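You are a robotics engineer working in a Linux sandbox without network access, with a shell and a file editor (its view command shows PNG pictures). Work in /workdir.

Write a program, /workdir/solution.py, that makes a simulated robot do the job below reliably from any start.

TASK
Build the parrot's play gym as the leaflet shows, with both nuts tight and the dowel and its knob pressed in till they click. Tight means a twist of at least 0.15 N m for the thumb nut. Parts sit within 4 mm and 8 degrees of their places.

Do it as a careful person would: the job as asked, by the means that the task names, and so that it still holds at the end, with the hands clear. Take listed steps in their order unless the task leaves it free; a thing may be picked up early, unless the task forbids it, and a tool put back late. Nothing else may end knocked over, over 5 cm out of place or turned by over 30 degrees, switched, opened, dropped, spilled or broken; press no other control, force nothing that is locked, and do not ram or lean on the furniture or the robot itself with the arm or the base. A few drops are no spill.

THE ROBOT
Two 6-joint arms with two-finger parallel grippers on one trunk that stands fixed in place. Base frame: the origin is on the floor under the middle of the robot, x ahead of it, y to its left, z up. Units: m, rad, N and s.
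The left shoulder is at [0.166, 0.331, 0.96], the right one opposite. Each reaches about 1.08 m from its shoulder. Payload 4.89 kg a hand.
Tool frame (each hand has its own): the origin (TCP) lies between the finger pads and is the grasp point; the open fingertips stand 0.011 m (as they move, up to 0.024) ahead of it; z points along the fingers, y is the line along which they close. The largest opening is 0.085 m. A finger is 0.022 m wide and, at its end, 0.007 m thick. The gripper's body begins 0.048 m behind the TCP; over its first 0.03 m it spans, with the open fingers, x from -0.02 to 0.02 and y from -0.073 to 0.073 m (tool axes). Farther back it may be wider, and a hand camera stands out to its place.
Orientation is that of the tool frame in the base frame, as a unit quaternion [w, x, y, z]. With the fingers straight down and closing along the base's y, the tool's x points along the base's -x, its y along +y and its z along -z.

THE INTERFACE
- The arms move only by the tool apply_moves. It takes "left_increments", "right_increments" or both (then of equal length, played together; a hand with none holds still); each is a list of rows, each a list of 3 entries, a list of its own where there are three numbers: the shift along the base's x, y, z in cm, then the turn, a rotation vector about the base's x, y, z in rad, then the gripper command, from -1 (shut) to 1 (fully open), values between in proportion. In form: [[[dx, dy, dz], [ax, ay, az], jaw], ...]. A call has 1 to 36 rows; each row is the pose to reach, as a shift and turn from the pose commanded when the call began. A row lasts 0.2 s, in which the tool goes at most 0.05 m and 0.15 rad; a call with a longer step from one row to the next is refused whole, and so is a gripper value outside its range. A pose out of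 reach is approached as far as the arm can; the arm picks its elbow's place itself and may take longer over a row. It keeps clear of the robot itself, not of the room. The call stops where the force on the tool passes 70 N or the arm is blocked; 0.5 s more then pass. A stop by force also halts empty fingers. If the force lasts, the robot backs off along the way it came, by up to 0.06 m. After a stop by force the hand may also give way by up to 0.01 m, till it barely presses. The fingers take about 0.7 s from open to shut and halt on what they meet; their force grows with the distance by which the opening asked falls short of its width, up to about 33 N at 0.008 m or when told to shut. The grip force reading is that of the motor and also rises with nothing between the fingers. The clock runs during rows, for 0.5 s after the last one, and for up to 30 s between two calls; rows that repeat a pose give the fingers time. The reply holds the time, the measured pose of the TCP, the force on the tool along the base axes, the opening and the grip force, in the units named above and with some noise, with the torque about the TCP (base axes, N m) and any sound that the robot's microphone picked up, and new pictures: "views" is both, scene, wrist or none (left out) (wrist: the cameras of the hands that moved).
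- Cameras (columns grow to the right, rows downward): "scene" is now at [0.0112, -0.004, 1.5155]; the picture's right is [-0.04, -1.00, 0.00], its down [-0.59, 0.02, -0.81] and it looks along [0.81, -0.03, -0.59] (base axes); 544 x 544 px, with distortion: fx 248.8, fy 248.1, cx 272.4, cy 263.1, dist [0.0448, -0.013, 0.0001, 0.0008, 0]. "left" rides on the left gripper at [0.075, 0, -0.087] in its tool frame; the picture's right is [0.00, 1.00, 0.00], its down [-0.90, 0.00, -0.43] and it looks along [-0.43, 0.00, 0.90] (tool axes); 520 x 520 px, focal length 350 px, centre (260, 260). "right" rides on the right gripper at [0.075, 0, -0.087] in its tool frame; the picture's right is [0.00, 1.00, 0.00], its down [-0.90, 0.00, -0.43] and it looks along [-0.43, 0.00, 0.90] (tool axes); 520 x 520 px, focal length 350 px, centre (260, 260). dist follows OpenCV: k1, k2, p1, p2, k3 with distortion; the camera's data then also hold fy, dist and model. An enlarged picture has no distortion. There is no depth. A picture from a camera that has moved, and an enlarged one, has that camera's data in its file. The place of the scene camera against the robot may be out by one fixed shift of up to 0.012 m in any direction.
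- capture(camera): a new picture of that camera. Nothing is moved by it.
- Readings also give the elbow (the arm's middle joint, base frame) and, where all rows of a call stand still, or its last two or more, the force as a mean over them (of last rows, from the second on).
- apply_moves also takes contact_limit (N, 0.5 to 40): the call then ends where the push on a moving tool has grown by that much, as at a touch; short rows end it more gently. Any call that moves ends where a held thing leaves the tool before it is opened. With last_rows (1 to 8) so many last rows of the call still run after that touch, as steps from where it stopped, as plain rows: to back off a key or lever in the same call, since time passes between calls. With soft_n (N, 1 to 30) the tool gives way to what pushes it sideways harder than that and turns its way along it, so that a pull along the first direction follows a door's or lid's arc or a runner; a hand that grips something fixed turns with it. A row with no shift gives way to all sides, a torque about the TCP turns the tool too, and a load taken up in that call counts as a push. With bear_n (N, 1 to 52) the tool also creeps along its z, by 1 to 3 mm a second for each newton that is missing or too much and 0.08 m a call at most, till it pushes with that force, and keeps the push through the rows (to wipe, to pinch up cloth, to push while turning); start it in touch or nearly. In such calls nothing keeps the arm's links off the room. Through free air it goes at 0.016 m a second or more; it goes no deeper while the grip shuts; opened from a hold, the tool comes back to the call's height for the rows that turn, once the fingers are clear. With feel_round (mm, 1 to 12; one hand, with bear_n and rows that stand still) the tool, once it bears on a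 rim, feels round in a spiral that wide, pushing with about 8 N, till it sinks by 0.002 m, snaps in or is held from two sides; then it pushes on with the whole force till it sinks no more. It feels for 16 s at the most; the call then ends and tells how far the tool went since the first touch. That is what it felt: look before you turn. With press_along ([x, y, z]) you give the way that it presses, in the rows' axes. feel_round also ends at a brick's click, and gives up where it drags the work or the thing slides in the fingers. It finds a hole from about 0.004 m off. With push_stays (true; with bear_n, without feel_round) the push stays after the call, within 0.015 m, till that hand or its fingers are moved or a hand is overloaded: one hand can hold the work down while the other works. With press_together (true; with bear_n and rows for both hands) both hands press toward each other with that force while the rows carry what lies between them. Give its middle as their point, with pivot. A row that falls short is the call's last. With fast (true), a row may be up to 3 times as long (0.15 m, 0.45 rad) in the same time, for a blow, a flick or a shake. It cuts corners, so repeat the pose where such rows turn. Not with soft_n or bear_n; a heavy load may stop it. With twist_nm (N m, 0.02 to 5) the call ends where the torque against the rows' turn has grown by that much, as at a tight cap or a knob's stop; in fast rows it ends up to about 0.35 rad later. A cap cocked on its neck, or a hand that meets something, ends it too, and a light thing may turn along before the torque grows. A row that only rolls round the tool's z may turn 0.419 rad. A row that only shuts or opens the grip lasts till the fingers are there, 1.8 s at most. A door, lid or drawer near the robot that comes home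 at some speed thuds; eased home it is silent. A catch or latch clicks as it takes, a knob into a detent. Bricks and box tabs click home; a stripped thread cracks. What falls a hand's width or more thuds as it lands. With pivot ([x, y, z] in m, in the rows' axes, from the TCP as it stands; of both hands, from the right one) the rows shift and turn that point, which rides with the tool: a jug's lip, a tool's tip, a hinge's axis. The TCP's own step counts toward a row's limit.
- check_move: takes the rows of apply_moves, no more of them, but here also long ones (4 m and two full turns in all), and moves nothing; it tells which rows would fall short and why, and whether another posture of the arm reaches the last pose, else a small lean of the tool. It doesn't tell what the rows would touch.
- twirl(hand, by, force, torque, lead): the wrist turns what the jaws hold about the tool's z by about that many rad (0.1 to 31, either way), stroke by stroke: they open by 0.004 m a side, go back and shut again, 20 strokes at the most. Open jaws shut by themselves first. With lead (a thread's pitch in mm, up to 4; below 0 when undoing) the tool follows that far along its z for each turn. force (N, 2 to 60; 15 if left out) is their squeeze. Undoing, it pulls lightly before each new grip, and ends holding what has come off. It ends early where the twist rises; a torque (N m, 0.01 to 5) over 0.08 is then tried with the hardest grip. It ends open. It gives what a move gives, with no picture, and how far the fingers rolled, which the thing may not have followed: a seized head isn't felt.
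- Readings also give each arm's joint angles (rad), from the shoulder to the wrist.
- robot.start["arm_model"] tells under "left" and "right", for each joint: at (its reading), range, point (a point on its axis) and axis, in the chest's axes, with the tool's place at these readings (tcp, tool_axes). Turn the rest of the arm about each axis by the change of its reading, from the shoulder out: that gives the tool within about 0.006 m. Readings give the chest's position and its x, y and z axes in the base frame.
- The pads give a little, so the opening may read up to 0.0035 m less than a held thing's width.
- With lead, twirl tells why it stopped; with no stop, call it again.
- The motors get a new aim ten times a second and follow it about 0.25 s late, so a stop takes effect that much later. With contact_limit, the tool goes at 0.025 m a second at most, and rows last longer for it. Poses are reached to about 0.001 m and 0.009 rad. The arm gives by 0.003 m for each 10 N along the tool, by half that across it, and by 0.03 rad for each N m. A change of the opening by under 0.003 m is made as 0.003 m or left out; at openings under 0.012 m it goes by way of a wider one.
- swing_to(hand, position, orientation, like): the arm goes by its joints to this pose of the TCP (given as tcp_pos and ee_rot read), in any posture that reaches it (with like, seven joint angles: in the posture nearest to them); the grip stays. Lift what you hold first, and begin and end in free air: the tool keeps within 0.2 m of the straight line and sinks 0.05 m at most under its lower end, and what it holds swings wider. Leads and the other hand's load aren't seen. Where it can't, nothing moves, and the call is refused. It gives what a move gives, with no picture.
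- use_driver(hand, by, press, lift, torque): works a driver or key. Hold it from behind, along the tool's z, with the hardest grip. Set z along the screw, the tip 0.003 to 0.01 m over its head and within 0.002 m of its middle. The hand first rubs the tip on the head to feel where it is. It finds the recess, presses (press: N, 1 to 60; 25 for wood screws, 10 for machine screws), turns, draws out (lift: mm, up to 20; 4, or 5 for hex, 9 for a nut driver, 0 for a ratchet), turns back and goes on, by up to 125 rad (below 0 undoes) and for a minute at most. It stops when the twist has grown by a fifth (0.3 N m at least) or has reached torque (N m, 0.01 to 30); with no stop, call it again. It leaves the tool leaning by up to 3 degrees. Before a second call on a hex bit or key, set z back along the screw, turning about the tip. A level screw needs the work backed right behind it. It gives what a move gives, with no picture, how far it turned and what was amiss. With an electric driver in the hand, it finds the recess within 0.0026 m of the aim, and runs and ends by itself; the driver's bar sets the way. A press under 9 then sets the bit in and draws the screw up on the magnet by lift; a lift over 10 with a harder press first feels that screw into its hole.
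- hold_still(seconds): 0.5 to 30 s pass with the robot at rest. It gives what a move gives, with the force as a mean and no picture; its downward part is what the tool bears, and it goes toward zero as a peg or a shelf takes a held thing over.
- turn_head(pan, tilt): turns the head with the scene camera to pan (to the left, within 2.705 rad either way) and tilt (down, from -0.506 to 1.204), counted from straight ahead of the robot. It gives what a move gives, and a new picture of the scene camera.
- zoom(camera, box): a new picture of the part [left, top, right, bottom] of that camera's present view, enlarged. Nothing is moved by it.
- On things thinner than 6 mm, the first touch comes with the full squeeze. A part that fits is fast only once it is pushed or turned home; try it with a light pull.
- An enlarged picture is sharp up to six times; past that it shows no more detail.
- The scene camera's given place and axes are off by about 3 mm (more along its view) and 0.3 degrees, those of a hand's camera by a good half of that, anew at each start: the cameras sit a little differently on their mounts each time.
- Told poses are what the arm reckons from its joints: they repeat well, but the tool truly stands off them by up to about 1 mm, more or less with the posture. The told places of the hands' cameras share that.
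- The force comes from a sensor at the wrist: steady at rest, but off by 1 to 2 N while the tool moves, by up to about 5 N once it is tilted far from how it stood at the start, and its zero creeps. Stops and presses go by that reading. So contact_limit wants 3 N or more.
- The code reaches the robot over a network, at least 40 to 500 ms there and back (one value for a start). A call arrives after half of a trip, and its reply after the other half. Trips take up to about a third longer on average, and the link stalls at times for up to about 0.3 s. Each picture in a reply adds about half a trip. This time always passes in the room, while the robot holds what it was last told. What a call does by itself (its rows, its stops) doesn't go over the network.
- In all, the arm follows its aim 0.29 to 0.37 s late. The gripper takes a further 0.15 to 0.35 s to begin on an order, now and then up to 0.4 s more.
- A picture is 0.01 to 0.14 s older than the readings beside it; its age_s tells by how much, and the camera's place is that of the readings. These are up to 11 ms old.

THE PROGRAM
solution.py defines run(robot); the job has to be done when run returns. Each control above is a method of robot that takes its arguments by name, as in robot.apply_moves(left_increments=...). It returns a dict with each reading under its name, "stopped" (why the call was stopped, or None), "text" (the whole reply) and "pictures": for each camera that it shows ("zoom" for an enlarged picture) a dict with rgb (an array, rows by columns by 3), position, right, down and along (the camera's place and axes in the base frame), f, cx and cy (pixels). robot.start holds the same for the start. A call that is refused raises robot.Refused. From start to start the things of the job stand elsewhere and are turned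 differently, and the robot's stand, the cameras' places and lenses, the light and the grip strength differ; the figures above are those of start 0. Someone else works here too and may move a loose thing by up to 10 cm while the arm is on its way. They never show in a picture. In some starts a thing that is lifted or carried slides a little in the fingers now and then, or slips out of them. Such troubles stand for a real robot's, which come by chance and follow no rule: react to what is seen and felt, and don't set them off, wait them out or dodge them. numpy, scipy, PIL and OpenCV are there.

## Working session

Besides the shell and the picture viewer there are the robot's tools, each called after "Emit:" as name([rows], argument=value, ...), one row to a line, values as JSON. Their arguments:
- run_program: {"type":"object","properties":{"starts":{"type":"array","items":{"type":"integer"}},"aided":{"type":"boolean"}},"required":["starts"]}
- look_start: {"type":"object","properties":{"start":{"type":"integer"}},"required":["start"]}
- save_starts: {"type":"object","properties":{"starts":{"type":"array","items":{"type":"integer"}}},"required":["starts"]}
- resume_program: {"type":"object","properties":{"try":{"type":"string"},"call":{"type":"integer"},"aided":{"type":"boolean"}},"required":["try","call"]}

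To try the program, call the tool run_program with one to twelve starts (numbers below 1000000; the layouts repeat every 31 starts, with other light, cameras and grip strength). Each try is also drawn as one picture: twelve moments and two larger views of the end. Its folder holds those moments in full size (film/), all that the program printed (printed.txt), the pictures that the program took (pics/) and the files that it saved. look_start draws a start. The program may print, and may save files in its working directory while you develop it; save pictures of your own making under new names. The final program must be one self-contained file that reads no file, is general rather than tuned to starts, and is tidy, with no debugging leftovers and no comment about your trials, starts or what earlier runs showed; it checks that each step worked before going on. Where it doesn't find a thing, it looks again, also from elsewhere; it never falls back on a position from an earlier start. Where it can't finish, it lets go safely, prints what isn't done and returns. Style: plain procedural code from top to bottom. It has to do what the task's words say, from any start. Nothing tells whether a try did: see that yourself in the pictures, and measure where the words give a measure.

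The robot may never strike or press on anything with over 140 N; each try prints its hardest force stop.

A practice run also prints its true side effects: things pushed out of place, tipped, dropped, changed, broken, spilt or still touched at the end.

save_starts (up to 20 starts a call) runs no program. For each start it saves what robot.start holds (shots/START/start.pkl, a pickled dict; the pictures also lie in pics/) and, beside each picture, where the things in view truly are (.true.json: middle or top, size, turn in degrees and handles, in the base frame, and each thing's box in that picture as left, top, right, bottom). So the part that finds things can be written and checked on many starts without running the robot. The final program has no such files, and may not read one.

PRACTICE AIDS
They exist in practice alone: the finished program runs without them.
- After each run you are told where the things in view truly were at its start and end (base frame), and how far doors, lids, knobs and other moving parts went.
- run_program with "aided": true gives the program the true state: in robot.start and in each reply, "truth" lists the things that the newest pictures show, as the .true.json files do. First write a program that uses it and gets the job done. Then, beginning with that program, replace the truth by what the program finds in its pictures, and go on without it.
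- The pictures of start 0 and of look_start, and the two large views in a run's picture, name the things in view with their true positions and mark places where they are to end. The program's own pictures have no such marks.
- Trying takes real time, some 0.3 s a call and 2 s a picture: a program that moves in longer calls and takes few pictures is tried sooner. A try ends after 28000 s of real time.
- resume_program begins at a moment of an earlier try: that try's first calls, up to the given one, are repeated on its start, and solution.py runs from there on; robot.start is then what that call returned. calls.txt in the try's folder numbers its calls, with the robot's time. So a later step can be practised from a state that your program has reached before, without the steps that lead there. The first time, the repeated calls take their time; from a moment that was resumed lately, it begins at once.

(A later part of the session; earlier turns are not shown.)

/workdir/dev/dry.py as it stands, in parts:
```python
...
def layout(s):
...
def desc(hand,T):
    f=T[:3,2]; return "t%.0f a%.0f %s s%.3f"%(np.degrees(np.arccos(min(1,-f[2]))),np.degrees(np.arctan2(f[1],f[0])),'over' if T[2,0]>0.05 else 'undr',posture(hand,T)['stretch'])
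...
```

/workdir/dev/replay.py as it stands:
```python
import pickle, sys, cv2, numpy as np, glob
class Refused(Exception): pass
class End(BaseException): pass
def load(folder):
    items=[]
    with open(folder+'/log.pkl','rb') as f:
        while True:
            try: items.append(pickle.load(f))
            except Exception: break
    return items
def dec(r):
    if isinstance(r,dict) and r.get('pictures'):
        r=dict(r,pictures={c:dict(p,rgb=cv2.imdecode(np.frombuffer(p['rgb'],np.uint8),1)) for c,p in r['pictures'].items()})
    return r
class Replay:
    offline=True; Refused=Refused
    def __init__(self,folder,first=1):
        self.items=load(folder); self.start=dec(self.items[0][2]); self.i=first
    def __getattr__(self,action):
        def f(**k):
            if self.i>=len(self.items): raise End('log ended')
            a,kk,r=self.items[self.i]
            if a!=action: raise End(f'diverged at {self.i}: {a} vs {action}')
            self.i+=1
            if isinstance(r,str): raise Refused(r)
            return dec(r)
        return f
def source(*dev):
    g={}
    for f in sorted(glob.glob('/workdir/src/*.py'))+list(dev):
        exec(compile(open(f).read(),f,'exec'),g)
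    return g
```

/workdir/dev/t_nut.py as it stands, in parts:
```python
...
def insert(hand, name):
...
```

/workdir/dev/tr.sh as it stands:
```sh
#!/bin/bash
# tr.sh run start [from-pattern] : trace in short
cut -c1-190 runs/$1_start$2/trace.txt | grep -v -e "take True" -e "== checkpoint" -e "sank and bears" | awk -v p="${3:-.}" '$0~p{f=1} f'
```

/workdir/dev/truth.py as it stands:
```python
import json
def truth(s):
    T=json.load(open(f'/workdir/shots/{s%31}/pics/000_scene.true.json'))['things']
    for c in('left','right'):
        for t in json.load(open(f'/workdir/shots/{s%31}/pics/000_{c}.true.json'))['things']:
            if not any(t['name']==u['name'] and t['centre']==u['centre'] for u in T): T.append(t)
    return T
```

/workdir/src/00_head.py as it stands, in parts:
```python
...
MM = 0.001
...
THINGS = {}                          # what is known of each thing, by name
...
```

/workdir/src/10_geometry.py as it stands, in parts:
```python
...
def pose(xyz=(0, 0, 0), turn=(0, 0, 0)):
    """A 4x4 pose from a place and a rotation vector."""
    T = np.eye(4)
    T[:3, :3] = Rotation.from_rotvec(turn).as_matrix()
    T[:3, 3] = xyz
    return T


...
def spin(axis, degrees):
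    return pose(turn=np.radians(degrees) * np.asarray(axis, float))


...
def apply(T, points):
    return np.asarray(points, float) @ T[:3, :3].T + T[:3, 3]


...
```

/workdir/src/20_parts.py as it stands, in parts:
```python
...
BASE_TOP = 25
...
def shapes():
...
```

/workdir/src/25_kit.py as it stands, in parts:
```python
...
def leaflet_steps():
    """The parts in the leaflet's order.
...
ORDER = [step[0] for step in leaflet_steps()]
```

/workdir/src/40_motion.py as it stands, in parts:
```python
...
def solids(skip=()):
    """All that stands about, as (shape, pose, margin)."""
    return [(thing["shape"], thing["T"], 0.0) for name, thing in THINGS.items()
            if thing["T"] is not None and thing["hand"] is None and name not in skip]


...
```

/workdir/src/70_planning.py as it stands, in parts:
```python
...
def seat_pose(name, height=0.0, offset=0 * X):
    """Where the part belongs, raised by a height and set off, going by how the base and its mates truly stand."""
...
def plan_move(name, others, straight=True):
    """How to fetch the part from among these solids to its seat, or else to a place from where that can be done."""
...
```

```bash
cd /workdir && cat > /tmp/t.py <<'E'
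import sys; sys.argv=['x']; exec(open('dev/dry.py').read().split("for s in")[0] if False else open('dev/dry.py').read().split('def plot')[0])
layout(3)
for n in ORDER[:7]: THINGS[n].update(T=seat_pose(n),on='base',done=True)
t=THINGS['red rung']
for roll in (0,88,-92,178):
    T0=t['T']; t['T']=T0@spin(Y,roll); t0=time.time(); p=plan_move('red rung',solids(['red rung'])); print(roll,p and (p['hand'],round(p['cost'],2),p['final'],desc(p['hand'],p['take'])),round(time.time()-t0,1)); t['T']=T0
E
OMP_NUM_THREADS=1 python /tmp/t.py
```

```text
0 ('left', np.float64(1.62), True, 't0 a0 undr s0.624') 1.0
88 ('left', np.float64(1.75), True, 't2 a1 undr s0.614') 0.5
-92 ('left', np.float64(1.75), True, 't2 a1 undr s0.614') 0.5
178 ('left', np.float64(1.75), True, 't2 a1 undr s0.614') 0.5
```

Emit:
run_program(starts=[76,77,78,79,80,81,82,83], aided=true)

```text
start 76: the program ran to its end; ended at 1628 s after 655 calls; force stops 0; side effects: none; picture: runs/031_start76/film.png
truly, at the start (base frame, m): play gym base middle [0.885, 0.067, 0.752], turned -89.0 degrees; perch post middle [0.851, 0.44, 0.841], turned -87.0 degrees; perch post middle [0.926, 0.443, 0.841], turned -87.0 degrees; long perch middle [0.744, 0.095, 0.749], turned -87.0 degrees; ladder side middle [0.889, 0.385, 0.814], turned -87.0 degrees; ladder side middle [0.891, 0.331, 0.814], turned -87.0 degrees; red rung middle [0.661, 0.249, 0.749], turned 83.0 degrees; yellow rung middle [0.67, 0.456, 0.749], turned 111.0 degrees; green rung middle [1.026, 0.405, 0.749], turned 75.0 degrees; blue rung middle [0.78, 0.401, 0.749], turned -92.0 degrees; blue chew block middle [0.783, -0.319, 0.749], turned -56.0 degrees; orange chew wheel middle [0.864, -0.26, 0.748], turned 162.0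 degrees; purple chew block middle [0.805, -0.186, 0.749], turned 104.0 degrees; yellow chew wheel middle [0.93, -0.143, 0.748], turned 69.0 degrees; red chew block middle [0.945, -0.249, 0.749], turned 38.0 degrees; feed cup middle [1.029, -0.21, 0.758], turned 26.0 degrees
truly, at the end (base frame, m): play gym base middle [0.884, 0.067, 0.752], turned -90.0 degrees; perch post middle [0.953, -0.068, 0.845], turned -91.0 degrees; perch post middle [0.952, 0.202, 0.845], turned -91.0 degrees; long perch middle [0.953, 0.068, 0.924], turned -89.0 degrees; ladder side middle [0.857, 0.108, 0.817], turned -90.0 degrees; ladder side middle [0.857, 0.174, 0.817], turned -90.0 degrees; red rung middle [0.809, 0.142, 0.798], turned -90.0 degrees; yellow rung middle [0.841, 0.142, 0.824], turned 89.0 degrees; green rung middle [0.873, 0.143, 0.85], turned 89.0 degrees; blue rung middle [0.905, 0.141, 0.876], turned -90.0 degrees; blue chew block middle [0.845, 0.028, 0.78], turned 0.0 degrees; orange chew wheel middle [0.844, 0.029, 0.797], turned 174.0 degrees; purple chew block middle [0.844, 0.029, 0.814], turned 90.0 degrees; yellow chew wheel middle [0.845, 0.029, 0.831], turned 67.0 degrees; red chew block middle [0.845, 0.029, 0.848], turned 0.0 degrees; feed cup middle [0.891, -0.051, 0.774], turned 59.0 degrees
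the perch is not where it was
the green knob is not at home in its seat
The play gym is built.

start 77: the program ran to its end; ended at 1723 s after 653 calls; force stops 0; side effects: none; picture: runs/031_start77/film.png
truly, at the start (base frame, m): play gym base middle [0.855, 0.05, 0.752], turned -90.0 degrees; perch post middle [0.845, 0.428, 0.841], turned -97.0 degrees; perch post middle [0.919, 0.419, 0.841], turned -97.0 degrees; long perch middle [0.71, -0.008, 0.749], turned -91.0 degrees; ladder side middle [0.872, 0.368, 0.814], turned -97.0 degrees; ladder side middle [0.866, 0.315, 0.814], turned -97.0 degrees; red rung middle [0.658, 0.042, 0.749], turned -76.0 degrees; yellow rung middle [0.722, 0.276, 0.749], turned -55.0 degrees; green rung middle [1.013, 0.112, 0.749], turned 89.0 degrees; blue rung middle [0.893, 0.522, 0.749], turned -20.0 degrees; blue chew block middle [0.74, -0.354, 0.749], turned 172.0 degrees; orange chew wheel middle [0.654, -0.353, 0.748], turned -102.0 degrees; purple chew block middle [0.895, -0.313, 0.749], turned 87.0 degrees; yellow chew wheel middle [0.698, -0.214, 0.748], turned 8.0 degrees; red chew block middle [0.717, -0.422, 0.749], turned 141.0 degrees; feed cup middle [1.035, -0.274, 0.758], turned -37.0 degrees
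truly, at the end (base frame, m): play gym base middle [0.854, 0.05, 0.752], turned -90.0 degrees; perch post middle [0.921, -0.086, 0.844], turned -92.0 degrees; perch post middle [0.923, 0.184, 0.844], turned -91.0 degrees; long perch middle [0.922, 0.05, 0.924], turned -90.0 degrees; ladder side middle [0.827, 0.092, 0.817], turned -91.0 degrees; ladder side middle [0.828, 0.157, 0.817], turned -90.0 degrees; red rung middle [0.78, 0.124, 0.798], turned -91.0 degrees; yellow rung middle [0.812, 0.124, 0.824], turned -91.0 degrees; green rung middle [0.844, 0.124, 0.85], turned 89.0 degrees; blue rung middle [0.876, 0.124, 0.876], turned -91.0 degrees; orange chew wheel middle [0.813, 0.012, 0.797], turned -86.0 degrees; purple chew block middle [0.813, 0.012, 0.814], turned 89.0 degrees; yellow chew wheel middle [0.812, 0.011, 0.831], turned 9.0 degrees; red chew block middle [0.812, 0.012, 0.848], turned 180.0 degrees; feed cup middle [0.791, -0.068, 0.774], turned -23.0 degrees; feed cup middle [0.859, -0.068, 0.774], turned 109.0 degrees
the green rung is not where it was
The play gym is built.

start 78: the program ran to its end; ended at 1504 s after 618 calls; force stops 0; side effects: none; picture: runs/031_start78/film.png
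truly, at the start (base frame, m): play gym base middle [0.853, 0.015, 0.752], turned -100.0 degrees; perch post middle [0.852, 0.449, 0.841], turned -86.0 degrees; perch post middle [0.927, 0.453, 0.841], turned -86.0 degrees; long perch middle [0.693, -0.007, 0.749], turned -92.0 degrees; ladder side middle [0.89, 0.395, 0.814], turned -86.0 degrees; ladder side middle [0.894, 0.341, 0.814], turned -86.0 degrees; red rung middle [0.641, 0.089, 0.749], turned -96.0 degrees; yellow rung middle [0.676, 0.334, 0.749], turned -62.0 degrees; green rung middle [0.753, 0.302, 0.749], turned -96.0 degrees; blue rung middle [1.04, 0.28, 0.749], turned -44.0 degrees; blue chew block middle [0.752, -0.302, 0.749], turned 8.0 degrees; orange chew wheel middle [0.72, -0.239, 0.748], turned 80.0 degrees; purple chew block middle [0.686, -0.338, 0.749], turned 86.0 degrees; yellow chew wheel middle [0.801, -0.436, 0.748], turned -12.0 degrees; red chew block middle [0.86, -0.343, 0.749], turned 93.0 degrees; feed cup middle [0.91, -0.226, 0.758], turned -18.0 degrees
truly, at the end (base frame, m): play gym base middle [0.853, 0.015, 0.752], turned -100.0 degrees; perch post middle [0.897, -0.129, 0.844], turned -101.0 degrees; perch post middle [0.943, 0.137, 0.844], turned -101.0 degrees; long perch middle [0.92, 0.004, 0.924], turned -100.0 degrees; ladder side middle [0.833, 0.061, 0.817], turned -100.0 degrees; ladder side middle [0.844, 0.126, 0.817], turned -100.0 degrees; red rung middle [0.791, 0.101, 0.798], turned -100.0 degrees; yellow rung middle [0.823, 0.096, 0.824], turned -101.0 degrees; green rung middle [0.854, 0.091, 0.85], turned 80.0 degrees; blue rung middle [0.886, 0.085, 0.876], turned 80.0 degrees; blue chew block middle [0.807, -0.016, 0.78], turned 80.0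 degrees; orange chew wheel middle [0.806, -0.015, 0.797], turned 103.0 degrees; purple chew block middle [0.806, -0.015, 0.814], turned 80.0 degrees; yellow chew wheel middle [0.806, -0.016, 0.831], turned 20.0 degrees; red chew block middle [0.807, -0.016, 0.848], turned 79.0 degrees; feed cup middle [0.838, -0.102, 0.774], turned -42.0 degrees
The play gym is built.

start 79: the program ran to its end; ended at 1559 s after 636 calls; force stops 0; side effects: none; picture: runs/031_start79/film.png
truly, at the start (base frame, m): play gym base middle [0.869, -0.076, 0.752], turned -90.0 degrees; perch post middle [0.872, 0.313, 0.841], turned -100.0 degrees; perch post middle [0.946, 0.3, 0.841], turned -100.0 degrees; long perch middle [0.737, -0.027, 0.749], turned -92.0 degrees; ladder side middle [0.897, 0.252, 0.814], turned -100.0 degrees; ladder side middle [0.887, 0.199, 0.814], turned -100.0 degrees; red rung middle [0.662, 0.197, 0.749], turned -79.0 degrees; yellow rung middle [0.672, 0.375, 0.749], turned -91.0 degrees; green rung middle [0.748, 0.21, 0.749], turned -104.0 degrees; blue rung middle [0.786, 0.427, 0.749], turned 73.0 degrees; blue chew block middle [0.951, -0.285, 0.749], turned -149.0 degrees; orange chew wheel middle [1.044, -0.391, 0.748], turned -101.0 degrees; purple chew block middle [0.657, -0.398, 0.749], turned 41.0 degrees; yellow chew wheel middle [0.648, -0.301, 0.748], turned -140.0 degrees; red chew block middle [0.988, -0.477, 0.749], turned 59.0 degrees; feed cup middle [0.734, -0.317, 0.758], turned -29.0 degrees
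truly, at the end (base frame, m): play gym base middle [0.87, -0.077, 0.752], turned -91.0 degrees; perch post middle [0.936, -0.212, 0.845], turned -92.0 degrees; perch post middle [0.939, 0.057, 0.845], turned -92.0 degrees; long perch middle [0.938, -0.078, 0.924], turned -90.0 degrees; ladder side middle [0.843, -0.035, 0.817], turned -91.0 degrees; ladder side middle [0.844, 0.031, 0.817], turned -91.0 degrees; red rung middle [0.796, -0.002, 0.798], turned -91.0 degrees; yellow rung middle [0.828, -0.002, 0.824], turned 89.0 degrees; green rung middle [0.86, -0.002, 0.85], turned -91.0 degrees; blue rung middle [0.892, -0.002, 0.876], turned -91.0 degrees; blue chew block middle [0.829, -0.116, 0.78], turned -90.0 degrees; orange chew wheel middle [0.829, -0.116, 0.797], turned -97.0 degrees; purple chew block middle [0.829, -0.115, 0.814], turned 30.0 degrees; yellow chew wheel middle [0.828, -0.116, 0.831], turned -126.0 degrees; red chew block middle [0.828, -0.116, 0.848], turned 90.0 degrees; feed cup middle [0.874, -0.195, 0.774], turned -44.0 degrees
the green rung has slipped out of the fingers
The play gym is built.

start 80: the program ran to its end; ended at 1898 s after 727 calls; force stops 0; side effects: none; picture: runs/031_start80/film.png
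truly, at the start (base frame, m): play gym base middle [0.861, -0.052, 0.752], turned -83.0 degrees; perch post middle [0.865, 0.32, 0.841], turned -96.0 degrees; perch post middle [0.94, 0.313, 0.841], turned -96.0 degrees; long perch middle [0.704, -0.1, 0.749], turned -87.0 degrees; ladder side middle [0.894, 0.261, 0.814], turned -96.0 degrees; ladder side middle [0.889, 0.207, 0.814], turned -96.0 degrees; red rung middle [0.7, 0.406, 0.749], turned -165.0 degrees; yellow rung middle [0.677, 0.219, 0.749], turned -56.0 degrees; green rung middle [0.95, 0.42, 0.749], turned -45.0 degrees; blue rung middle [0.734, 0.349, 0.749], turned -4.0 degrees; blue chew block middle [0.737, -0.334, 0.749], turned -91.0 degrees; orange chew wheel middle [0.85, -0.445, 0.748], turned 161.0 degrees; purple chew block middle [0.901, -0.557, 0.749], turned -78.0 degrees; yellow chew wheel middle [0.999, -0.373, 0.748], turned 92.0 degrees; red chew block middle [0.647, -0.106, 0.749], turned 159.0 degrees; feed cup middle [0.957, -0.305, 0.758], turned 70.0 degrees
truly, at the end (base frame, m): play gym base middle [0.86, -0.048, 0.752], turned -83.0 degrees; perch post middle [0.945, -0.173, 0.844], turned -84.0 degrees; perch post middle [0.91, 0.095, 0.844], turned -84.0 degrees; long perch middle [0.928, -0.038, 0.924], turned -82.0 degrees; ladder side middle [0.828, -0.01, 0.817], turned -83.0 degrees; ladder side middle [0.82, 0.056, 0.817], turned -82.0 degrees; red rung middle [0.776, 0.017, 0.798], turned 96.0 degrees; yellow rung middle [0.808, 0.021, 0.824], turned -84.0 degrees; green rung middle [0.839, 0.025, 0.85], turned -83.0 degrees; blue rung middle [0.871, 0.03, 0.876], turned -83.0 degrees; blue chew block middle [0.825, -0.091, 0.78], turned 7.0 degrees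; orange chew wheel middle [0.825, -0.09, 0.797], turned -177.0 degrees; purple chew block middle [0.825, -0.09, 0.814], turned -82.0 degrees; yellow chew wheel middle [0.826, -0.091, 0.831], turned 112.0 degrees; red chew block middle [0.825, -0.091, 0.848], turned -173.0 degrees; feed cup middle [0.881, -0.164, 0.774], turned 63.0 degrees
The play gym is built.

start 81: the program ran to its end; ended at 1749 s after 621 calls; force stops 0; side effects: none; picture: runs/031_start81/film.png
truly, at the start (base frame, m): play gym base middle [0.879, 0.053, 0.752], turned -86.0 degrees; perch post middle [0.87, 0.42, 0.841], turned -90.0 degrees; perch post middle [0.945, 0.42, 0.841], turned -90.0 degrees; long perch middle [0.708, 0.001, 0.749], turned -82.0 degrees; ladder side middle [0.905, 0.364, 0.814], turned -90.0 degrees; ladder side middle [0.906, 0.31, 0.814], turned -90.0 degrees; red rung middle [0.669, 0.306, 0.749], turned -89.0 degrees; yellow rung middle [0.749, 0.308, 0.749], turned -87.0 degrees; green rung middle [0.697, 0.417, 0.749], turned 6.0 degrees; blue rung middle [0.762, 0.557, 0.749], turned 74.0 degrees; blue chew block middle [0.974, -0.154, 0.749], turned 51.0 degrees; orange chew wheel middle [0.696, -0.392, 0.748], turned -31.0 degrees; purple chew block middle [1.062, -0.234, 0.749], turned -149.0 degrees; yellow chew wheel middle [0.795, -0.261, 0.748], turned 178.0 degrees; red chew block middle [0.764, -0.386, 0.749], turned 57.0 degrees; feed cup middle [0.956, -0.247, 0.758], turned 114.0 degrees
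truly, at the end (base frame, m): play gym base middle [0.878, 0.052, 0.752], turned -86.0 degrees; perch post middle [0.955, -0.078, 0.845], turned -87.0 degrees; perch post middle [0.937, 0.191, 0.845], turned -87.0 degrees; long perch middle [0.946, 0.057, 0.924], turned -86.0 degrees; ladder side middle [0.849, 0.092, 0.817], turned -86.0 degrees; ladder side middle [0.844, 0.158, 0.817], turned -86.0 degrees; red rung middle [0.798, 0.122, 0.798], turned 94.0 degrees; yellow rung middle [0.83, 0.125, 0.824], turned -86.0 degrees; green rung middle [0.862, 0.126, 0.85], turned -86.0 degrees; blue rung middle [0.894, 0.129, 0.876], turned -86.0 degrees; blue chew block middle [0.841, 0.011, 0.78], turned 93.0 degrees; orange chew wheel middle [0.841, 0.011, 0.797], turned -21.0 degrees; purple chew block middle [0.84, 0.011, 0.814], turned -146.0 degrees; yellow chew wheel middle [0.841, 0.012, 0.831], turned -161.0 degrees; red chew block middle [0.84, 0.011, 0.848], turned 93.0 degrees; feed cup middle [0.892, -0.065, 0.774], turned 103.0 degrees
the perch is not where it was
The play gym is built.

start 82: the program ran to its end; ended at 1576 s after 589 calls; force stops 0; side effects: none; picture: runs/031_start82/film.png
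truly, at the start (base frame, m): play gym base middle [0.842, 0.011, 0.752], turned -83.0 degrees; perch post middle [0.887, 0.415, 0.841], turned -79.0 degrees; perch post middle [0.96, 0.428, 0.841], turned -79.0 degrees; long perch middle [0.695, 0.05, 0.749], turned -90.0 degrees; ladder side middle [0.931, 0.366, 0.814], turned -79.0 degrees; ladder side middle [0.941, 0.313, 0.814], turned -79.0 degrees; red rung middle [0.658, 0.282, 0.749], turned -74.0 degrees; yellow rung middle [0.724, 0.293, 0.749], turned -90.0 degrees; green rung middle [0.807, 0.362, 0.749], turned -93.0 degrees; blue rung middle [0.693, 0.436, 0.749], turned 164.0 degrees; blue chew block middle [0.704, -0.337, 0.749], turned 170.0 degrees; orange chew wheel middle [0.727, -0.459, 0.748], turned 49.0 degrees; purple chew block middle [0.804, -0.424, 0.749], turned -113.0 degrees; yellow chew wheel middle [0.954, -0.267, 0.748], turned 67.0 degrees; red chew block middle [0.712, -0.264, 0.749], turned 105.0 degrees; feed cup middle [0.897, -0.41, 0.758], turned -87.0 degrees
truly, at the end (base frame, m): play gym base middle [0.841, 0.01, 0.752], turned -83.0 degrees; perch post middle [0.924, -0.116, 0.844], turned -85.0 degrees; perch post middle [0.893, 0.152, 0.844], turned -85.0 degrees; long perch middle [0.908, 0.019, 0.924], turned 97.0 degrees; ladder side middle [0.809, 0.049, 0.817], turned -84.0 degrees; ladder side middle [0.802, 0.114, 0.817], turned -84.0 degrees; red rung middle [0.758, 0.077, 0.798], turned -84.0 degrees; yellow rung middle [0.79, 0.08, 0.824], turned 96.0 degrees; green rung middle [0.821, 0.084, 0.85], turned 96.0 degrees; blue rung middle [0.853, 0.088, 0.876], turned 96.0 degrees; blue chew block middle [0.805, -0.033, 0.78], turned -83.0 degrees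; orange chew wheel middle [0.805, -0.033, 0.797], turned -18.0 degrees; purple chew block middle [0.805, -0.032, 0.814], turned -84.0 degrees; yellow chew wheel middle [0.805, -0.032, 0.831], turned 89.0 degrees; red chew block middle [0.805, -0.031, 0.848], turned 96.0 degrees; feed cup middle [0.793, -0.114, 0.774], turned -38.0 degrees
the right nut is not where it was
The play gym is built.

start 83: the program ran to its end; ended at 1890 s after 659 calls; force stops 0; side effects: none; picture: runs/031_start83/film.png
truly, at the start (base frame, m): play gym base middle [0.848, 0.133, 0.752], turned -98.0 degrees; perch post middle [0.887, 0.499, 0.841], turned -93.0 degrees; perch post middle [0.962, 0.496, 0.841], turned -93.0 degrees; long perch middle [0.695, 0.15, 0.749], turned -90.0 degrees; ladder side middle [0.919, 0.442, 0.814], turned -93.0 degrees; ladder side middle [0.916, 0.388, 0.814], turned -93.0 degrees; red rung middle [0.696, 0.367, 0.749], turned -40.0 degrees; yellow rung middle [0.904, 0.628, 0.749], turned 3.0 degrees; green rung middle [0.805, 0.456, 0.749], turned -85.0 degrees; blue rung middle [0.751, 0.59, 0.749], turned 113.0 degrees; blue chew block middle [1.057, -0.218, 0.749], turned 73.0 degrees; orange chew wheel middle [0.753, -0.178, 0.748], turned -161.0 degrees; purple chew block middle [0.9, -0.363, 0.749], turned 122.0 degrees; yellow chew wheel middle [1.014, 0.041, 0.748], turned -13.0 degrees; red chew block middle [1.0, -0.126, 0.749], turned -48.0 degrees; feed cup middle [0.961, -0.208, 0.758], turned -19.0 degrees
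truly, at the end (base frame, m): play gym base middle [0.848, 0.132, 0.752], turned -98.0 degrees; perch post middle [0.896, -0.011, 0.844], turned -100.0 degrees; perch post middle [0.936, 0.256, 0.845], turned -97.0 degrees; long perch middle [0.916, 0.123, 0.924], turned -99.0 degrees; ladder side middle [0.828, 0.178, 0.817], turned -98.0 degrees; ladder side middle [0.838, 0.243, 0.817], turned -99.0 degrees; red rung middle [0.785, 0.217, 0.798], turned 82.0 degrees; yellow rung middle [0.818, 0.213, 0.824], turned 82.0 degrees; green rung middle [0.848, 0.208, 0.85], turned -98.0 degrees; blue rung middle [0.88, 0.203, 0.876], turned 82.0 degrees; blue chew block middle [0.804, 0.101, 0.78], turned 172.0 degrees; orange chew wheel middle [0.802, 0.1, 0.797], turned -139.0 degrees; purple chew block middle [0.802, 0.1, 0.814], turned 141.0 degrees; yellow chew wheel middle [0.802, 0.1, 0.831], turned 14.0 degrees; red chew block middle [0.802, 0.101, 0.848], turned -99.0 degrees; feed cup middle [0.77, 0.024, 0.774], turned -13.0 degrees
the perch is not where it was
The play gym is built.
```

```bash
cd /workdir; dev/tr.sh 031 76 'plan green knob' | cut -c1-190 | head -48; for s in 76 77 78 79 80 81 82 83; do echo "$s: $(grep -h -e 'top off' -e 'twist drop' runs/031_start$s/trace.txt | sed 's/^\[[^]]*\]//; s/  */ /g' | tr '\n' ';')"; done
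```

```text
[568 1444s] plan green knob left c1.4 t10 a-30 undr s0.682 -> t10 a-15 undr s0.745  grip [ 3. -1. 29.] (0s)
[570 1450s]  sight green knob True d(0.2 0.1 0.0 | 0.0 0.0 0.0) true?
[576 1465s]  in hand 0.55 0.39 0.63 0.20 d(2.5 0.2 -3.0 | 0.9 2.9 -0.0) true?
[576 1465s]  mate dowel d(-0.0 -0.0 0.0 | 0.1 -0.0 0.0) lean 0.78
[578 1468s]  in hand 0.86 0.80 d(0.1 0.3 0.0 | -0.0 0.0 0.0) true?
[580 1475s]  bear 8 {} d(-0.1 -0.3 -2.1 | -0.0 -0.2 0.0) F[-0.4  0.5  7.4] T[-0.06  0.05  0.  ] o23.1 short 7.8
[581 1476s]  threaded True calls 3 F[ 0.3 -0.1  0.6] T[0.   0.04 0.02] o23.1 short 7.9 of 14.0
[582 1478s]  lower short 6.6 dF [ 0.4 -0.4 -0.7] stopped
[583 1480s]  bear 10 {} d(0.1 -0.3 -3.3 | -0.1 -0.5 0.1) F[ 1.7 -0.7  9.8] T[0.11 0.14 0.04] o23.1 short 3.3
[591 1494s]  bear 25 {} d(0.2 -0.6 -0.9 | -0.3 -0.8 0.1) F[ 0.3 -1.9 24.9] T[0.06 0.16 0.03] o0.0 
[592 1497s]  bear 40 {} d(0.2 -0.4 -0.2 | -0.2 -0.3 -0.1) F[-0.5 -1.3 39.9] T[ 0.09  0.15 -0.02] o0.0 
[593 1499s]  bear 52 {} d(0.6 -0.8 -0.2 | -0.0 -0.3 0.0) F[-0.7 -0.3 52.5] T[0.06 0.21 0.01] o0.0 
[594 1501s]  bear 6 {} d(-0.9 1.3 0.6 | 0.5 1.2 0.0) F[ 0.4 -0.9  6.6] T[0.11 0.09 0.01] o0.0 
[597 1504s]  inspect green knob False 0.59 (rival 0.54) d(0.2 -0.1 6.7 | 0.1 -0.1 -0.0) true?
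[599 1507s]  inspect green knob False 0.62 (rival 0.61) d(-0.0 0.1 3.0 | -0.0 0.0 -0.0) true?
[599 1507s] MISHAP in advance the green knob is not at home in its seat
[603 1512s]  stock
[607 1525s]  bear 25 {} d(0.6 -0.4 -0.5 | -0.3 -0.8 0.1) F[ 0.1  0.  24.5] T[ 0.    0.06 -0.02] o0.0 
[608 1527s]  bear 40 {} d(0.5 -0.3 -0.5 | -0.2 -0.4 -0.0) F[ 0.5 -0.2 38.9] T[-0.03  0.04 -0.02] o0.0 
[609 1530s]  bear 52 {} d(0.6 -0.1 -2.0 | -0.0 -0.1 -0.0) F[ 3.8 -1.5 41.2] T[0.12 0.37 0.01] o0.0 
[610 1532s]   text: heard: snap
[610 1532s]  bear 6 {} d(-0.6 -0.1 -4.2 | 0.3 0.3 0.0) F[-0.2 -1.   6.7] T[0.18 0.03 0.01] o0.0 
[614 1539s]  base True d(0.9 0.2 0.0 | 0.0 0.0 0.0) ERR(0.3 0.2 0.5 t0)
[614 1539s]  sight green knob True d(2.2 -0.5 0.0 | 0.0 0.0 0.0) true?
[614 1539s]  top off green knob [ 0.5  0.2 -0. ]
[618 1545s]  stock
[618 1545s] plan back cup right c2.2 t30 a-3 undr s0.773 -> t30 a30 undr s0.685  grip [-4. -3. 44.] (0s)
[620 1551s]  sight back cup True d(0.0 0.5 0.0 | 0.0 0.0 0.0) ERR(0.3 0.0 -0.0 t0)
[626 1568s]  in hand 0.82 0.80 d(0.0 -0.6 0.1 | 0.0 -0.0 -0.0) ERR(-0.2 1.4 0.2 t0)
[628 1572s]  in hand 0.87 0.83 d(0.5 0.0 0.0 | 0.0 -0.0 -0.0) ERR(0.5 0.8 -0.2 t0)
[629 1577s]  lower short 0.3 dF [0.5 0.  0.7] stopped
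[632 1580s]  inspect back cup True 0.93 (rival 0.44) d(0.1 -0.1 0.2 | 0.1 -0.2 0.0) ERR(-0.3 0.6 -0.0 t0)
[636 1586s]  stock
[636 1586s] plan front cup right c2.1 t30 a1 undr s0.754 -> t30 a15 undr s0.625  grip [-5. -1. 44.] (0s)
[638 1592s]  sight front cup True d(-0.3 1.4 0.0 | 0.0 0.0 0.0) ERR(138.4 -249.6 -16.0 t0)
[645 1610s]  in hand 0.88 0.85 d(0.5 0.3 0.1 | -0.0 -0.0 -0.0) ERR(-68.4 1.0 36.8 t0)
[647 1613s]  in hand 0.85 0.80 d(0.1 -0.3 0.1 | 0.0 -0.0 -0.0) ERR(-67.9 -0.2 17.0 t0)
[648 1618s]  lower short 0.1 dF [0.2 0.5 1.5] stopped
[651 1621s]  inspect front cup True 0.96 (rival 0.45) d(0.0 -0.3 0.3 | -0.0 -0.4 0.0) ERR(-68.5 0.0 -0.0 t0)
[655 1627s]  stock
76:  twist drop 0.27; twist drop 0.26; top off dowel [ 1.6 1.2 -0. ]; top off dowel [ 0.7 0.8 -0. ]; top off green knob [ 0.5 0.2 -0. ];
77:  twist drop 0.00; twist drop 0.05; twist drop 0.02; twist drop 0.04; twist drop 0.05; twist drop 0.03; twist drop 0.05; twist drop 0.03; twist drop 0.02; twist drop -0.04; twist drop -0.01; twist drop 0.03; twist drop 0.05; twist drop 0.08; twist drop -0.01; twist drop 0.03; twist drop 0.01; twist drop 0.03; twist drop 0.06; twist drop 0.29; twist drop 0.37; top off dowel [-2.1 -0.6 -0. ]; top off dowel [ 0.6 0.6 -0. ]; top off green knob [-1.9 -0.2 -0. ];
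78:  twist drop 0.28; twist drop 0.28; top off dowel [-1.2 -1.1 -0. ]; top off green knob [-2.2 -0.5 -0. ]; top off green knob [ 0. -0.8 -0. ];
79:  twist drop 0.26; twist drop 0.29; top off dowel [ 0.1 -0.6 -0. ]; top off green knob [-0.7 -1.8 -0. ];
80:  twist drop 0.28; twist drop 0.34; top off dowel [-0.6 -0.2 -0. ]; top off green knob [-0.3 0.3 -0. ];
81:  twist drop 0.28; twist drop 0.26; top off dowel [ 0.1 0.3 -0. ]; top off green knob [-0.1 -1.1 -0. ];
82:  twist drop 0.28; twist drop 0.30; top off dowel [-2.5 -0.4 -0. ]; top off dowel [-0.2 -0.9 -0. ]; top off green knob [ 0.4 0.3 -0. ];
83:  twist drop 0.27; twist drop 0.33; top off dowel [-2.7 1.4 -0. ]; top off dowel [ 0.8 1.3 -0. ]; top off green knob [-1.1 -0.2 -0. ];
```

```bash
cd /workdir && cat > dev/endcheck.py <<'E'
"""endcheck.py run... : where the parts truly end, against their seats on the true base (aided runs)"""
import sys; sys.path.insert(0,'dev')
from replay import *
g=source(); globals().update(g)
NM={'post':'perch post','perch':'long perch','side':'ladder side','cup':'feed cup'}
for run in sys.argv[1:]:
    last={}
    it=load(run)
    tr=[r['truth'] for a,k,r in it if isinstance(r,dict) and r.get('truth')][-3:]
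    del it
    things=[u for t in tr[::-1] for u in (t['things'] if isinstance(t,dict) else t)]
    b=next(u for u in things if 'base' in u['name']); 
    posts=[u for u in things if u['name']=='perch post']; sides=[u for u in things if u['name']=='ladder side']
    B=pose([*b['centre'][:2],0.74])@spin(Z,b['yaw']+90); out=[]
    for name,kind_name,colour,seat,mates,entry in leaflet_steps():
        m=apply(B@pose((seat+BASE_TOP*Z)*MM),shapes()[kind_name]['middle'])
        c=[u for u in things if u['name']==NM.get(kind_name) or kind_name in('rung','block','wheel','hexagon') and colour in u['name'] and ('rung' in u['name'])==(kind_name=='rung')]
        if not c: continue
        u=min(c,key=lambda u:np.linalg.norm(m-u['centre'])); d=(np.array(u['centre'])-m)*1000
        if np.linalg.norm(d)<30: out.append((np.linalg.norm(d),name,d.round(1),u['tilt']))
    print(run[5:],len(out),*['%s %.1f %s t%d;'%(n,e,d,t) for e,n,d,t in sorted(out,key=lambda o:-o[0])[:3]])
E
OMP_NUM_THREADS=1 python dev/endcheck.py runs/031_start*
```

```text
031_start76 15 blue block 1.5 [ 1.  -1.  -0.5] t0; right ladder side 1.4 [ 0. -1. -1.] t0; left ladder side 1.4 [ 0. -1. -1.] t0;
031_start77 15 yellow wheel 2.3 [-2.  -1.  -0.5] t1; red block 2.1 [-2.  -0.  -0.5] t1; left post 1.7 [ 1. -1. -1.] t0;
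031_start78 15 red rung 1.8 [-1.2 -0.9 -1. ] t9; green rung 1.6 [-1.2  0.2 -1. ] t9; left ladder side 1.5 [-1.2 -0.  -1. ] t0;
031_start79 15 yellow wheel 2.2 [-1.3 -1.7 -0.5] t1; red block 2.2 [-1.3 -1.7 -0.5] t1; blue block 1.8 [-0.3 -1.7 -0.5] t1;
031_start80 15 perch 1.8 [0.5 1.7 0. ] t0; right post 1.6 [ 1.1  0.7 -1. ] t0; left post 1.6 [-1.   0.7 -1. ] t0;
031_start81 15 yellow rung 1.6 [ 0.1  1.2 -1. ] t9; right ladder side 1.3 [ 0.9 -0.  -1. ] t0; blue rung 1.3 [ 0.3  0.7 -1. ] t9;
031_start82 15 red rung 2.1 [ 0.6  1.7 -1. ] t9; red block 1.9 [-0.9  1.6 -0.5] t0; yellow rung 1.5 [ 0.8  0.8 -1. ] t9;
031_start83 15 yellow rung 2.5 [ 2.1  0.7 -1. ] t5; left ladder side 2.0 [ 1.7  0.3 -1. ] t0; left post 1.9 [ 1.9 -0.2  0. ] t0;
```

```bash
cd /workdir; ls; ls src dev; wc -l src/*.py; cp -r src dev/src_031; ls runs | tail -12; df -h . | tail -1
```

```text
dev
pics
runs
shots
solution.py
src
start0
dev:
a.png
a.py
b.png
build.py
cal1.pkl
calviews.py
cfg.json
col1.py
col2.py
d1.py
d2.py
drop.py
dry.py
dry2.py
e1.py
e2.py
e3.py
e4.py
e5.py
ed.py
endcheck.py
ev_hand.py
ev_survey.py
fing.py
g.py
g1.py
g2.py
geofit.py
geofit2.py
grab.py
head.py
jumps.py
leaf.pkl
lib0.py
m1.png
m1.py
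m2.py
mem.py
mont.py
n1.py
n2.py
n2b.py
n3.py
n4.py
n5.py
pic.py
rec.py
replay.py
s1.py
s2.py
s3.py
s4.py
s5.py
s6.py
s7.py
s8.py
seatmap.py
showfail.py
side_cases.pkl
src_016
src_018
src_020
src_022
src_024
src_025
src_026
src_027
src_028
stat_in.py
t1.py
t2.py
t_aim.py
t_base.py
t_base2.py
t_base3.py
t_board.py
t_drag.py
t_hand.py
t_lean.py
t_mate.py
t_mate2.py
t_nut.py
t_roll.py
t_route.py
t_sight.py
t_steps.py
t_surv2.py
t_survey.py
t_x.py
tint.py
top.py
tr.sh
trace.py
truth.py
unused.py
wall.py
why.py
x.py
x26.py

src:
00_head.py
10_geometry.py
20_parts.py
25_kit.py
30_vision.py
40_motion.py
50_finding.py
60_survey.py
70_planning.py
75_looking.py
80_handling.py
85_fitting.py
90_job.py
    45 src/00_head.py
   174 src/10_geometry.py
    94 src/20_parts.py
    79 src/25_kit.py
   221 src/30_vision.py
   298 src/40_motion.py
   233 src/50_finding.py
   194 src/60_survey.py
   312 src/70_planning.py
   319 src/75_looking.py
   191 src/80_handling.py
   214 src/85_fitting.py
   156 src/90_job.py
  2530 total
029_start74
029_start75
030_start70
030_start73
031_start76
031_start77
031_start78
031_start79
031_start80
031_start81
031_start82
031_start83
/dev/vda        252G   14G   68G  17% /
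```

```bash
cd /workdir; cat src/85_fitting.py
```

```text
# ---------------------------------------------------------------- building in

def short_of_seat(name):
    return THINGS[name]["T"][2, 3] - seat_pose(name)[2, 3]


def bear_down(hand, force, **options):
    """Push straight down with this force."""
    play(hand, [JOB["aim"][hand]] * 7, bear_n=force, press_along=[0, 0, -1], **options)


def ease_off(hand):
    """Take the push off again: the arm's aim has crept on beyond the tool while it pushed."""
    for _ in range(5):
        push = reading(hand, "wrist_force")[2] - JOB["free force"][hand]
        if push > 14:
            bear_down(hand, 6)
        elif push > 2:
            play(hand, [shifted(JOB["aim"][hand], Z * push * 0.5 * MM)] * 2)
    JOB["aim"][hand] = tool(hand)


def drag(name):
    """Press on a loose part with the shut fingertips and draw it into the open; False if that can't be done."""
    thing, plan = THINGS[name], None if THINGS[name]["on"] else plan_drag(name)
    if plan is None:
        return False
    hand, at, shift = plan
    set_jaw(hand, 0.0)
    travel(hand, shifted(at, Z * LIFT_OFF))
    thing["doubt"] = True
    if feel_along(hand, line(tool(hand), shifted(at, -0.012 * Z), 0.002), 4):
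        at = tool(hand)
        play(hand, [at] * 3 + line(at, shifted(at, shift), 0.004), bear_n=7, press_along=[0, 0, -1])
        ease_off(hand)
        thing["T"] = shifted(thing["T"], shift)
    go_straight(hand, shifted(tool(hand), Z * LIFT_OFF), 0.005)
    return True


def press_home(hand, forces):
    """Push down ever harder until a click is heard."""
    for force in forces:
        if not JOB["clicked"]:
            bear_down(hand, force)
    ease_off(hand)


def press_top(name):
    """Press on the part's top with the shut fingertips, held as upright as the reach allows."""
    thing, others = THINGS[name], solids([name, *THINGS[name]["mates"]])
    top = apply(thing["T"], thing["shape"]["high"] * Z)
    poses = [(hand, pointing(top, yaw, pitch) @ pose(-Z * reach_of_tips(0.0)))
             for hand in HANDS for yaw in range(-180, 180, 15) for pitch in range(0, 35, 4)]
    for hand, T in sorted(poses, key=lambda pair: pose_costs(*pair, LIFT_OFF) + 40 * pair[1][2, 2]):
        if pose_costs(hand, T, LIFT_OFF) < np.inf and hand_room(hand, shifted(T, -0.012 * Z), 0.0, others, 0.004) >= 0.004:
            set_jaw(hand, 0.0)
            travel(hand, shifted(T, Z * LIFT_OFF))
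            feel_along(hand, line(tool(hand), shifted(T, -0.01 * Z), 0.002), 5)
            press_home(hand, (25, 40, 52))
            go_straight(hand, shifted(T, Z * LIFT_OFF))
            return


def swing_limits(hand, name, T, opening):
    """How far (rad) the tool can swing about the nut's axis from the pose T, clockwise and back."""
    others, axis, limits = solids([name]), THINGS[name]["T"][:3, 3], []
    for way in (-1, 1):
        angle = 0.0
        while angle < 2.0:
            U = turned(T, way * (angle + 0.06) * Z, axis)
            if posture(hand, U)["stretch"] > MAX_STRETCH - 0.008 or hand_room(hand, U, opening, others, 2 * MM) < LEAST_ROOM:
                break
            angle += 0.06
        limits.append(way * angle)
    return limits


def arc(T, axis, start, end, step=0.12):
    return [turned(T, angle * Z, axis) for angle in np.linspace(start, end, int(abs(end - start) / step) + 2)[1:]]


def tighten(hand, name):
    """Run the held nut down its stud, stroke by stroke, until it bears a twist; False if it never does."""
    thing, opening = THINGS[name], THINGS[name]["width"] + FINGER_GAP
    axis, T = thing["T"][:3, 3], tool(hand)
    grip = shifted(T, -Z * max(0.0, short_of_seat(name) - 2 * MM))
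    end, start = swing_limits(hand, name, grip, opening)
    angle, turns = 0.0, 0.0
    for _ in range(int(25 * 2 * np.pi / (start - end)) if start - end > 0.3 else 0):
        stopped = play(hand, arc(T, axis, angle, end), twist_nm=NUT_TWIST)
        reached = turn_between(T, tool(hand))[2]
        if stopped:
            reached -= 0.1
            play(hand, arc(T, axis, reached + 0.1, reached, 0.03) + [turned(T, reached * Z, axis)] * 2)
        twist = reading(hand, "wrist_torque")[2]
        turns += (angle - reached) / (2 * np.pi)
        height = seat_pose(name, max(0.0, thing["stop"] - turns * MM))[2, 3]
        thing.update(hand=None, on="base", T=pose([*axis[:2], height]))
        set_jaw(hand, opening)
        if stopped and twist - reading(hand, "wrist_torque")[2] > NUT_TWIST - 0.03:
            return True
        if turns > 10:
            break
        T, angle = grip, start
        glide(hand, arc(T, axis, reached, start))
        set_jaw(hand, 0.0)
        thing.update(hand=hand, in_hand=inverse(tool(hand)) @ thing["T"])
        check_hold(hand)
    return False


def thread_on(hand, name):
    """Find the dowel's tip with the held part's bore, trying round about if need be; False if it isn't found."""
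    thing = THINGS[name]
    heights = thing["entry"] - np.arange(-3 * MM, min(12 * MM, thing["entry"] - thing["stop"]), 1.3 * MM)
    for offset in [0 * X, *lathe([(3 * MM, 0)], 6), *lathe([(6 * MM, 0)], 12)]:
        poses = [seat_pose(name, height, offset) @ inverse(thing["in_hand"]) for height in heights]
        if feel_along(hand, line(tool(hand), poses[0], 0.003) + poses, 5):
            bear_down(hand, 8)
            ease_off(hand)
        if short_of_seat(name) < thing["entry"] - 4 * MM:
            return True
        go_straight(hand, shifted(tool(hand), Z * 0.005))
    return False


def work_in(hand, name, goal):
    """Lower the lined-up part to its goal, feeling for the way in if it is held up; False if it stays out."""
    thing = THINGS[name]
    enough, top, threaded = thing["stop"] + 1.5 * MM, thing["entry"] + HOVER, "dowel" in thing["mates"]
    if threaded:
        if not thread_on(hand, name):
            return False
        top = short_of_seat(name)
    lower(hand, name, goal, top, thing["entry"], 5)
    if short_of_seat(name) > enough:
        bear_down(hand, 10)
    if short_of_seat(name) > enough and not threaded:
        bear_down(hand, 12, feel_round=4)
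    ease_off(hand)
    beside_stud = thing["kind"] == "nut" and short_of_seat(name) < 0
    return short_of_seat(name) < max(enough, thing["entry"] - 7.5 * MM) and not beside_stud


def press_dowel(hand):
    """Press the held dowel home; hard only if the fingers have room to slide down to its collar."""
    thing, T = THINGS["dowel"], tool(hand)
    fingertips = apply(T, hand_shapes(in_mm(thing["width"]))[0]["cloud"])[:, 2].min()
    low = shifted(T, Z * (seat_pose("dowel")[2, 3] + 0.004 - fingertips))
    backed = in_reach(hand, low) and hand_room(hand, low, thing["width"], solids(), LEAST_ROOM) >= LEAST_ROOM
    press_home(hand, (18, 30, 42, 52) if backed else (16,))


def insert(name):
    """Bring the held part to its seat; if it stays out, draw it back and aim a little beside."""
    thing, hand = THINGS[name], THINGS[name]["hand"]
    JOB["clicked"], top = False, thing["entry"] + HOVER
    for offset in [0 * X] if "dowel" in thing["mates"] else 2.5 * MM * np.array([0 * X, X, -X, Y, -Y]):
        goal = functools.partial(seat_pose, name, offset=offset)
        line_up(hand, name, goal, top, True)
        if work_in(hand, name, goal):
            return
        if feel_along(hand, line(tool(hand), shifted(tool(hand), Z * max(0.0, top - short_of_seat(name))), 0.004), 18):
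            return
    raise Mishap(f"the {name} does not go in")


def make_fast(name):
    """Tighten or press home the part that is at its seat, if it is of that kind, and let go of it."""
    thing, hand = THINGS[name], THINGS[name]["hand"]
    if thing["kind"] == "nut":
        if hand is None:
            thing["T"], seat = seat_pose(name, max(0.0, short_of_seat(name))), dict(seat_site(name), lift=0.0)
            plan = choose_grip(seat, seat)
            if not (plan and take(name, plan)):
                raise Mishap(f"there is no grip for turning the {name}")
            hand = plan["hand"]
        thing["fast"] = tighten(hand, name)
    if hand:
        if thing["kind"] == "dowel":
            press_dowel(hand)
        thing.update(T=seat_pose(name, max(0.0, short_of_seat(name))), on="base")
        let_go(hand, name)
    if thing["kind"] in ("dowel", "knob"):
        if not JOB["clicked"]:
            press_top(name)
        thing["fast"] = JOB["clicked"]


def true_up(name):
    """Take the dowel by its top or by its knob and set it upright, for it can lean in its hole."""
    thing = THINGS[name]
    for _ in range(3):
        off = see_top(name)
        if np.linalg.norm(off) < 0.002:
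            return
        place = site(name, thing["T"], 0.0, solids([name, "dowel"]))
        for costs in place["costs"].values():
            costs[place["at"][..., 2, 3] < THINGS["base"]["T"][2, 3] + 0.135] = np.inf
        plan = choose_grip(place, place)
        if plan is None:
            raise Mishap(f"there is no grip for setting the {name} upright")
        hand, at, opening = plan["hand"], plan["take"], plan["width"] + FINGER_GAP
        travel(hand, plan["hover"])
        set_jaw(hand, opening)
        if not feel_along(hand, line(tool(hand), at, 0.005) + [at], 7):
            set_jaw(hand, 0.0)
            play(hand, line(at, shifted(at, -off), MM) + [shifted(at, -off)] * 2)
            set_jaw(hand, opening)
            thing["T"] = THINGS["base"]["T"] @ thing["seat"]
        go_straight(hand, shifted(plan["hover"], -off), 0.012)
```

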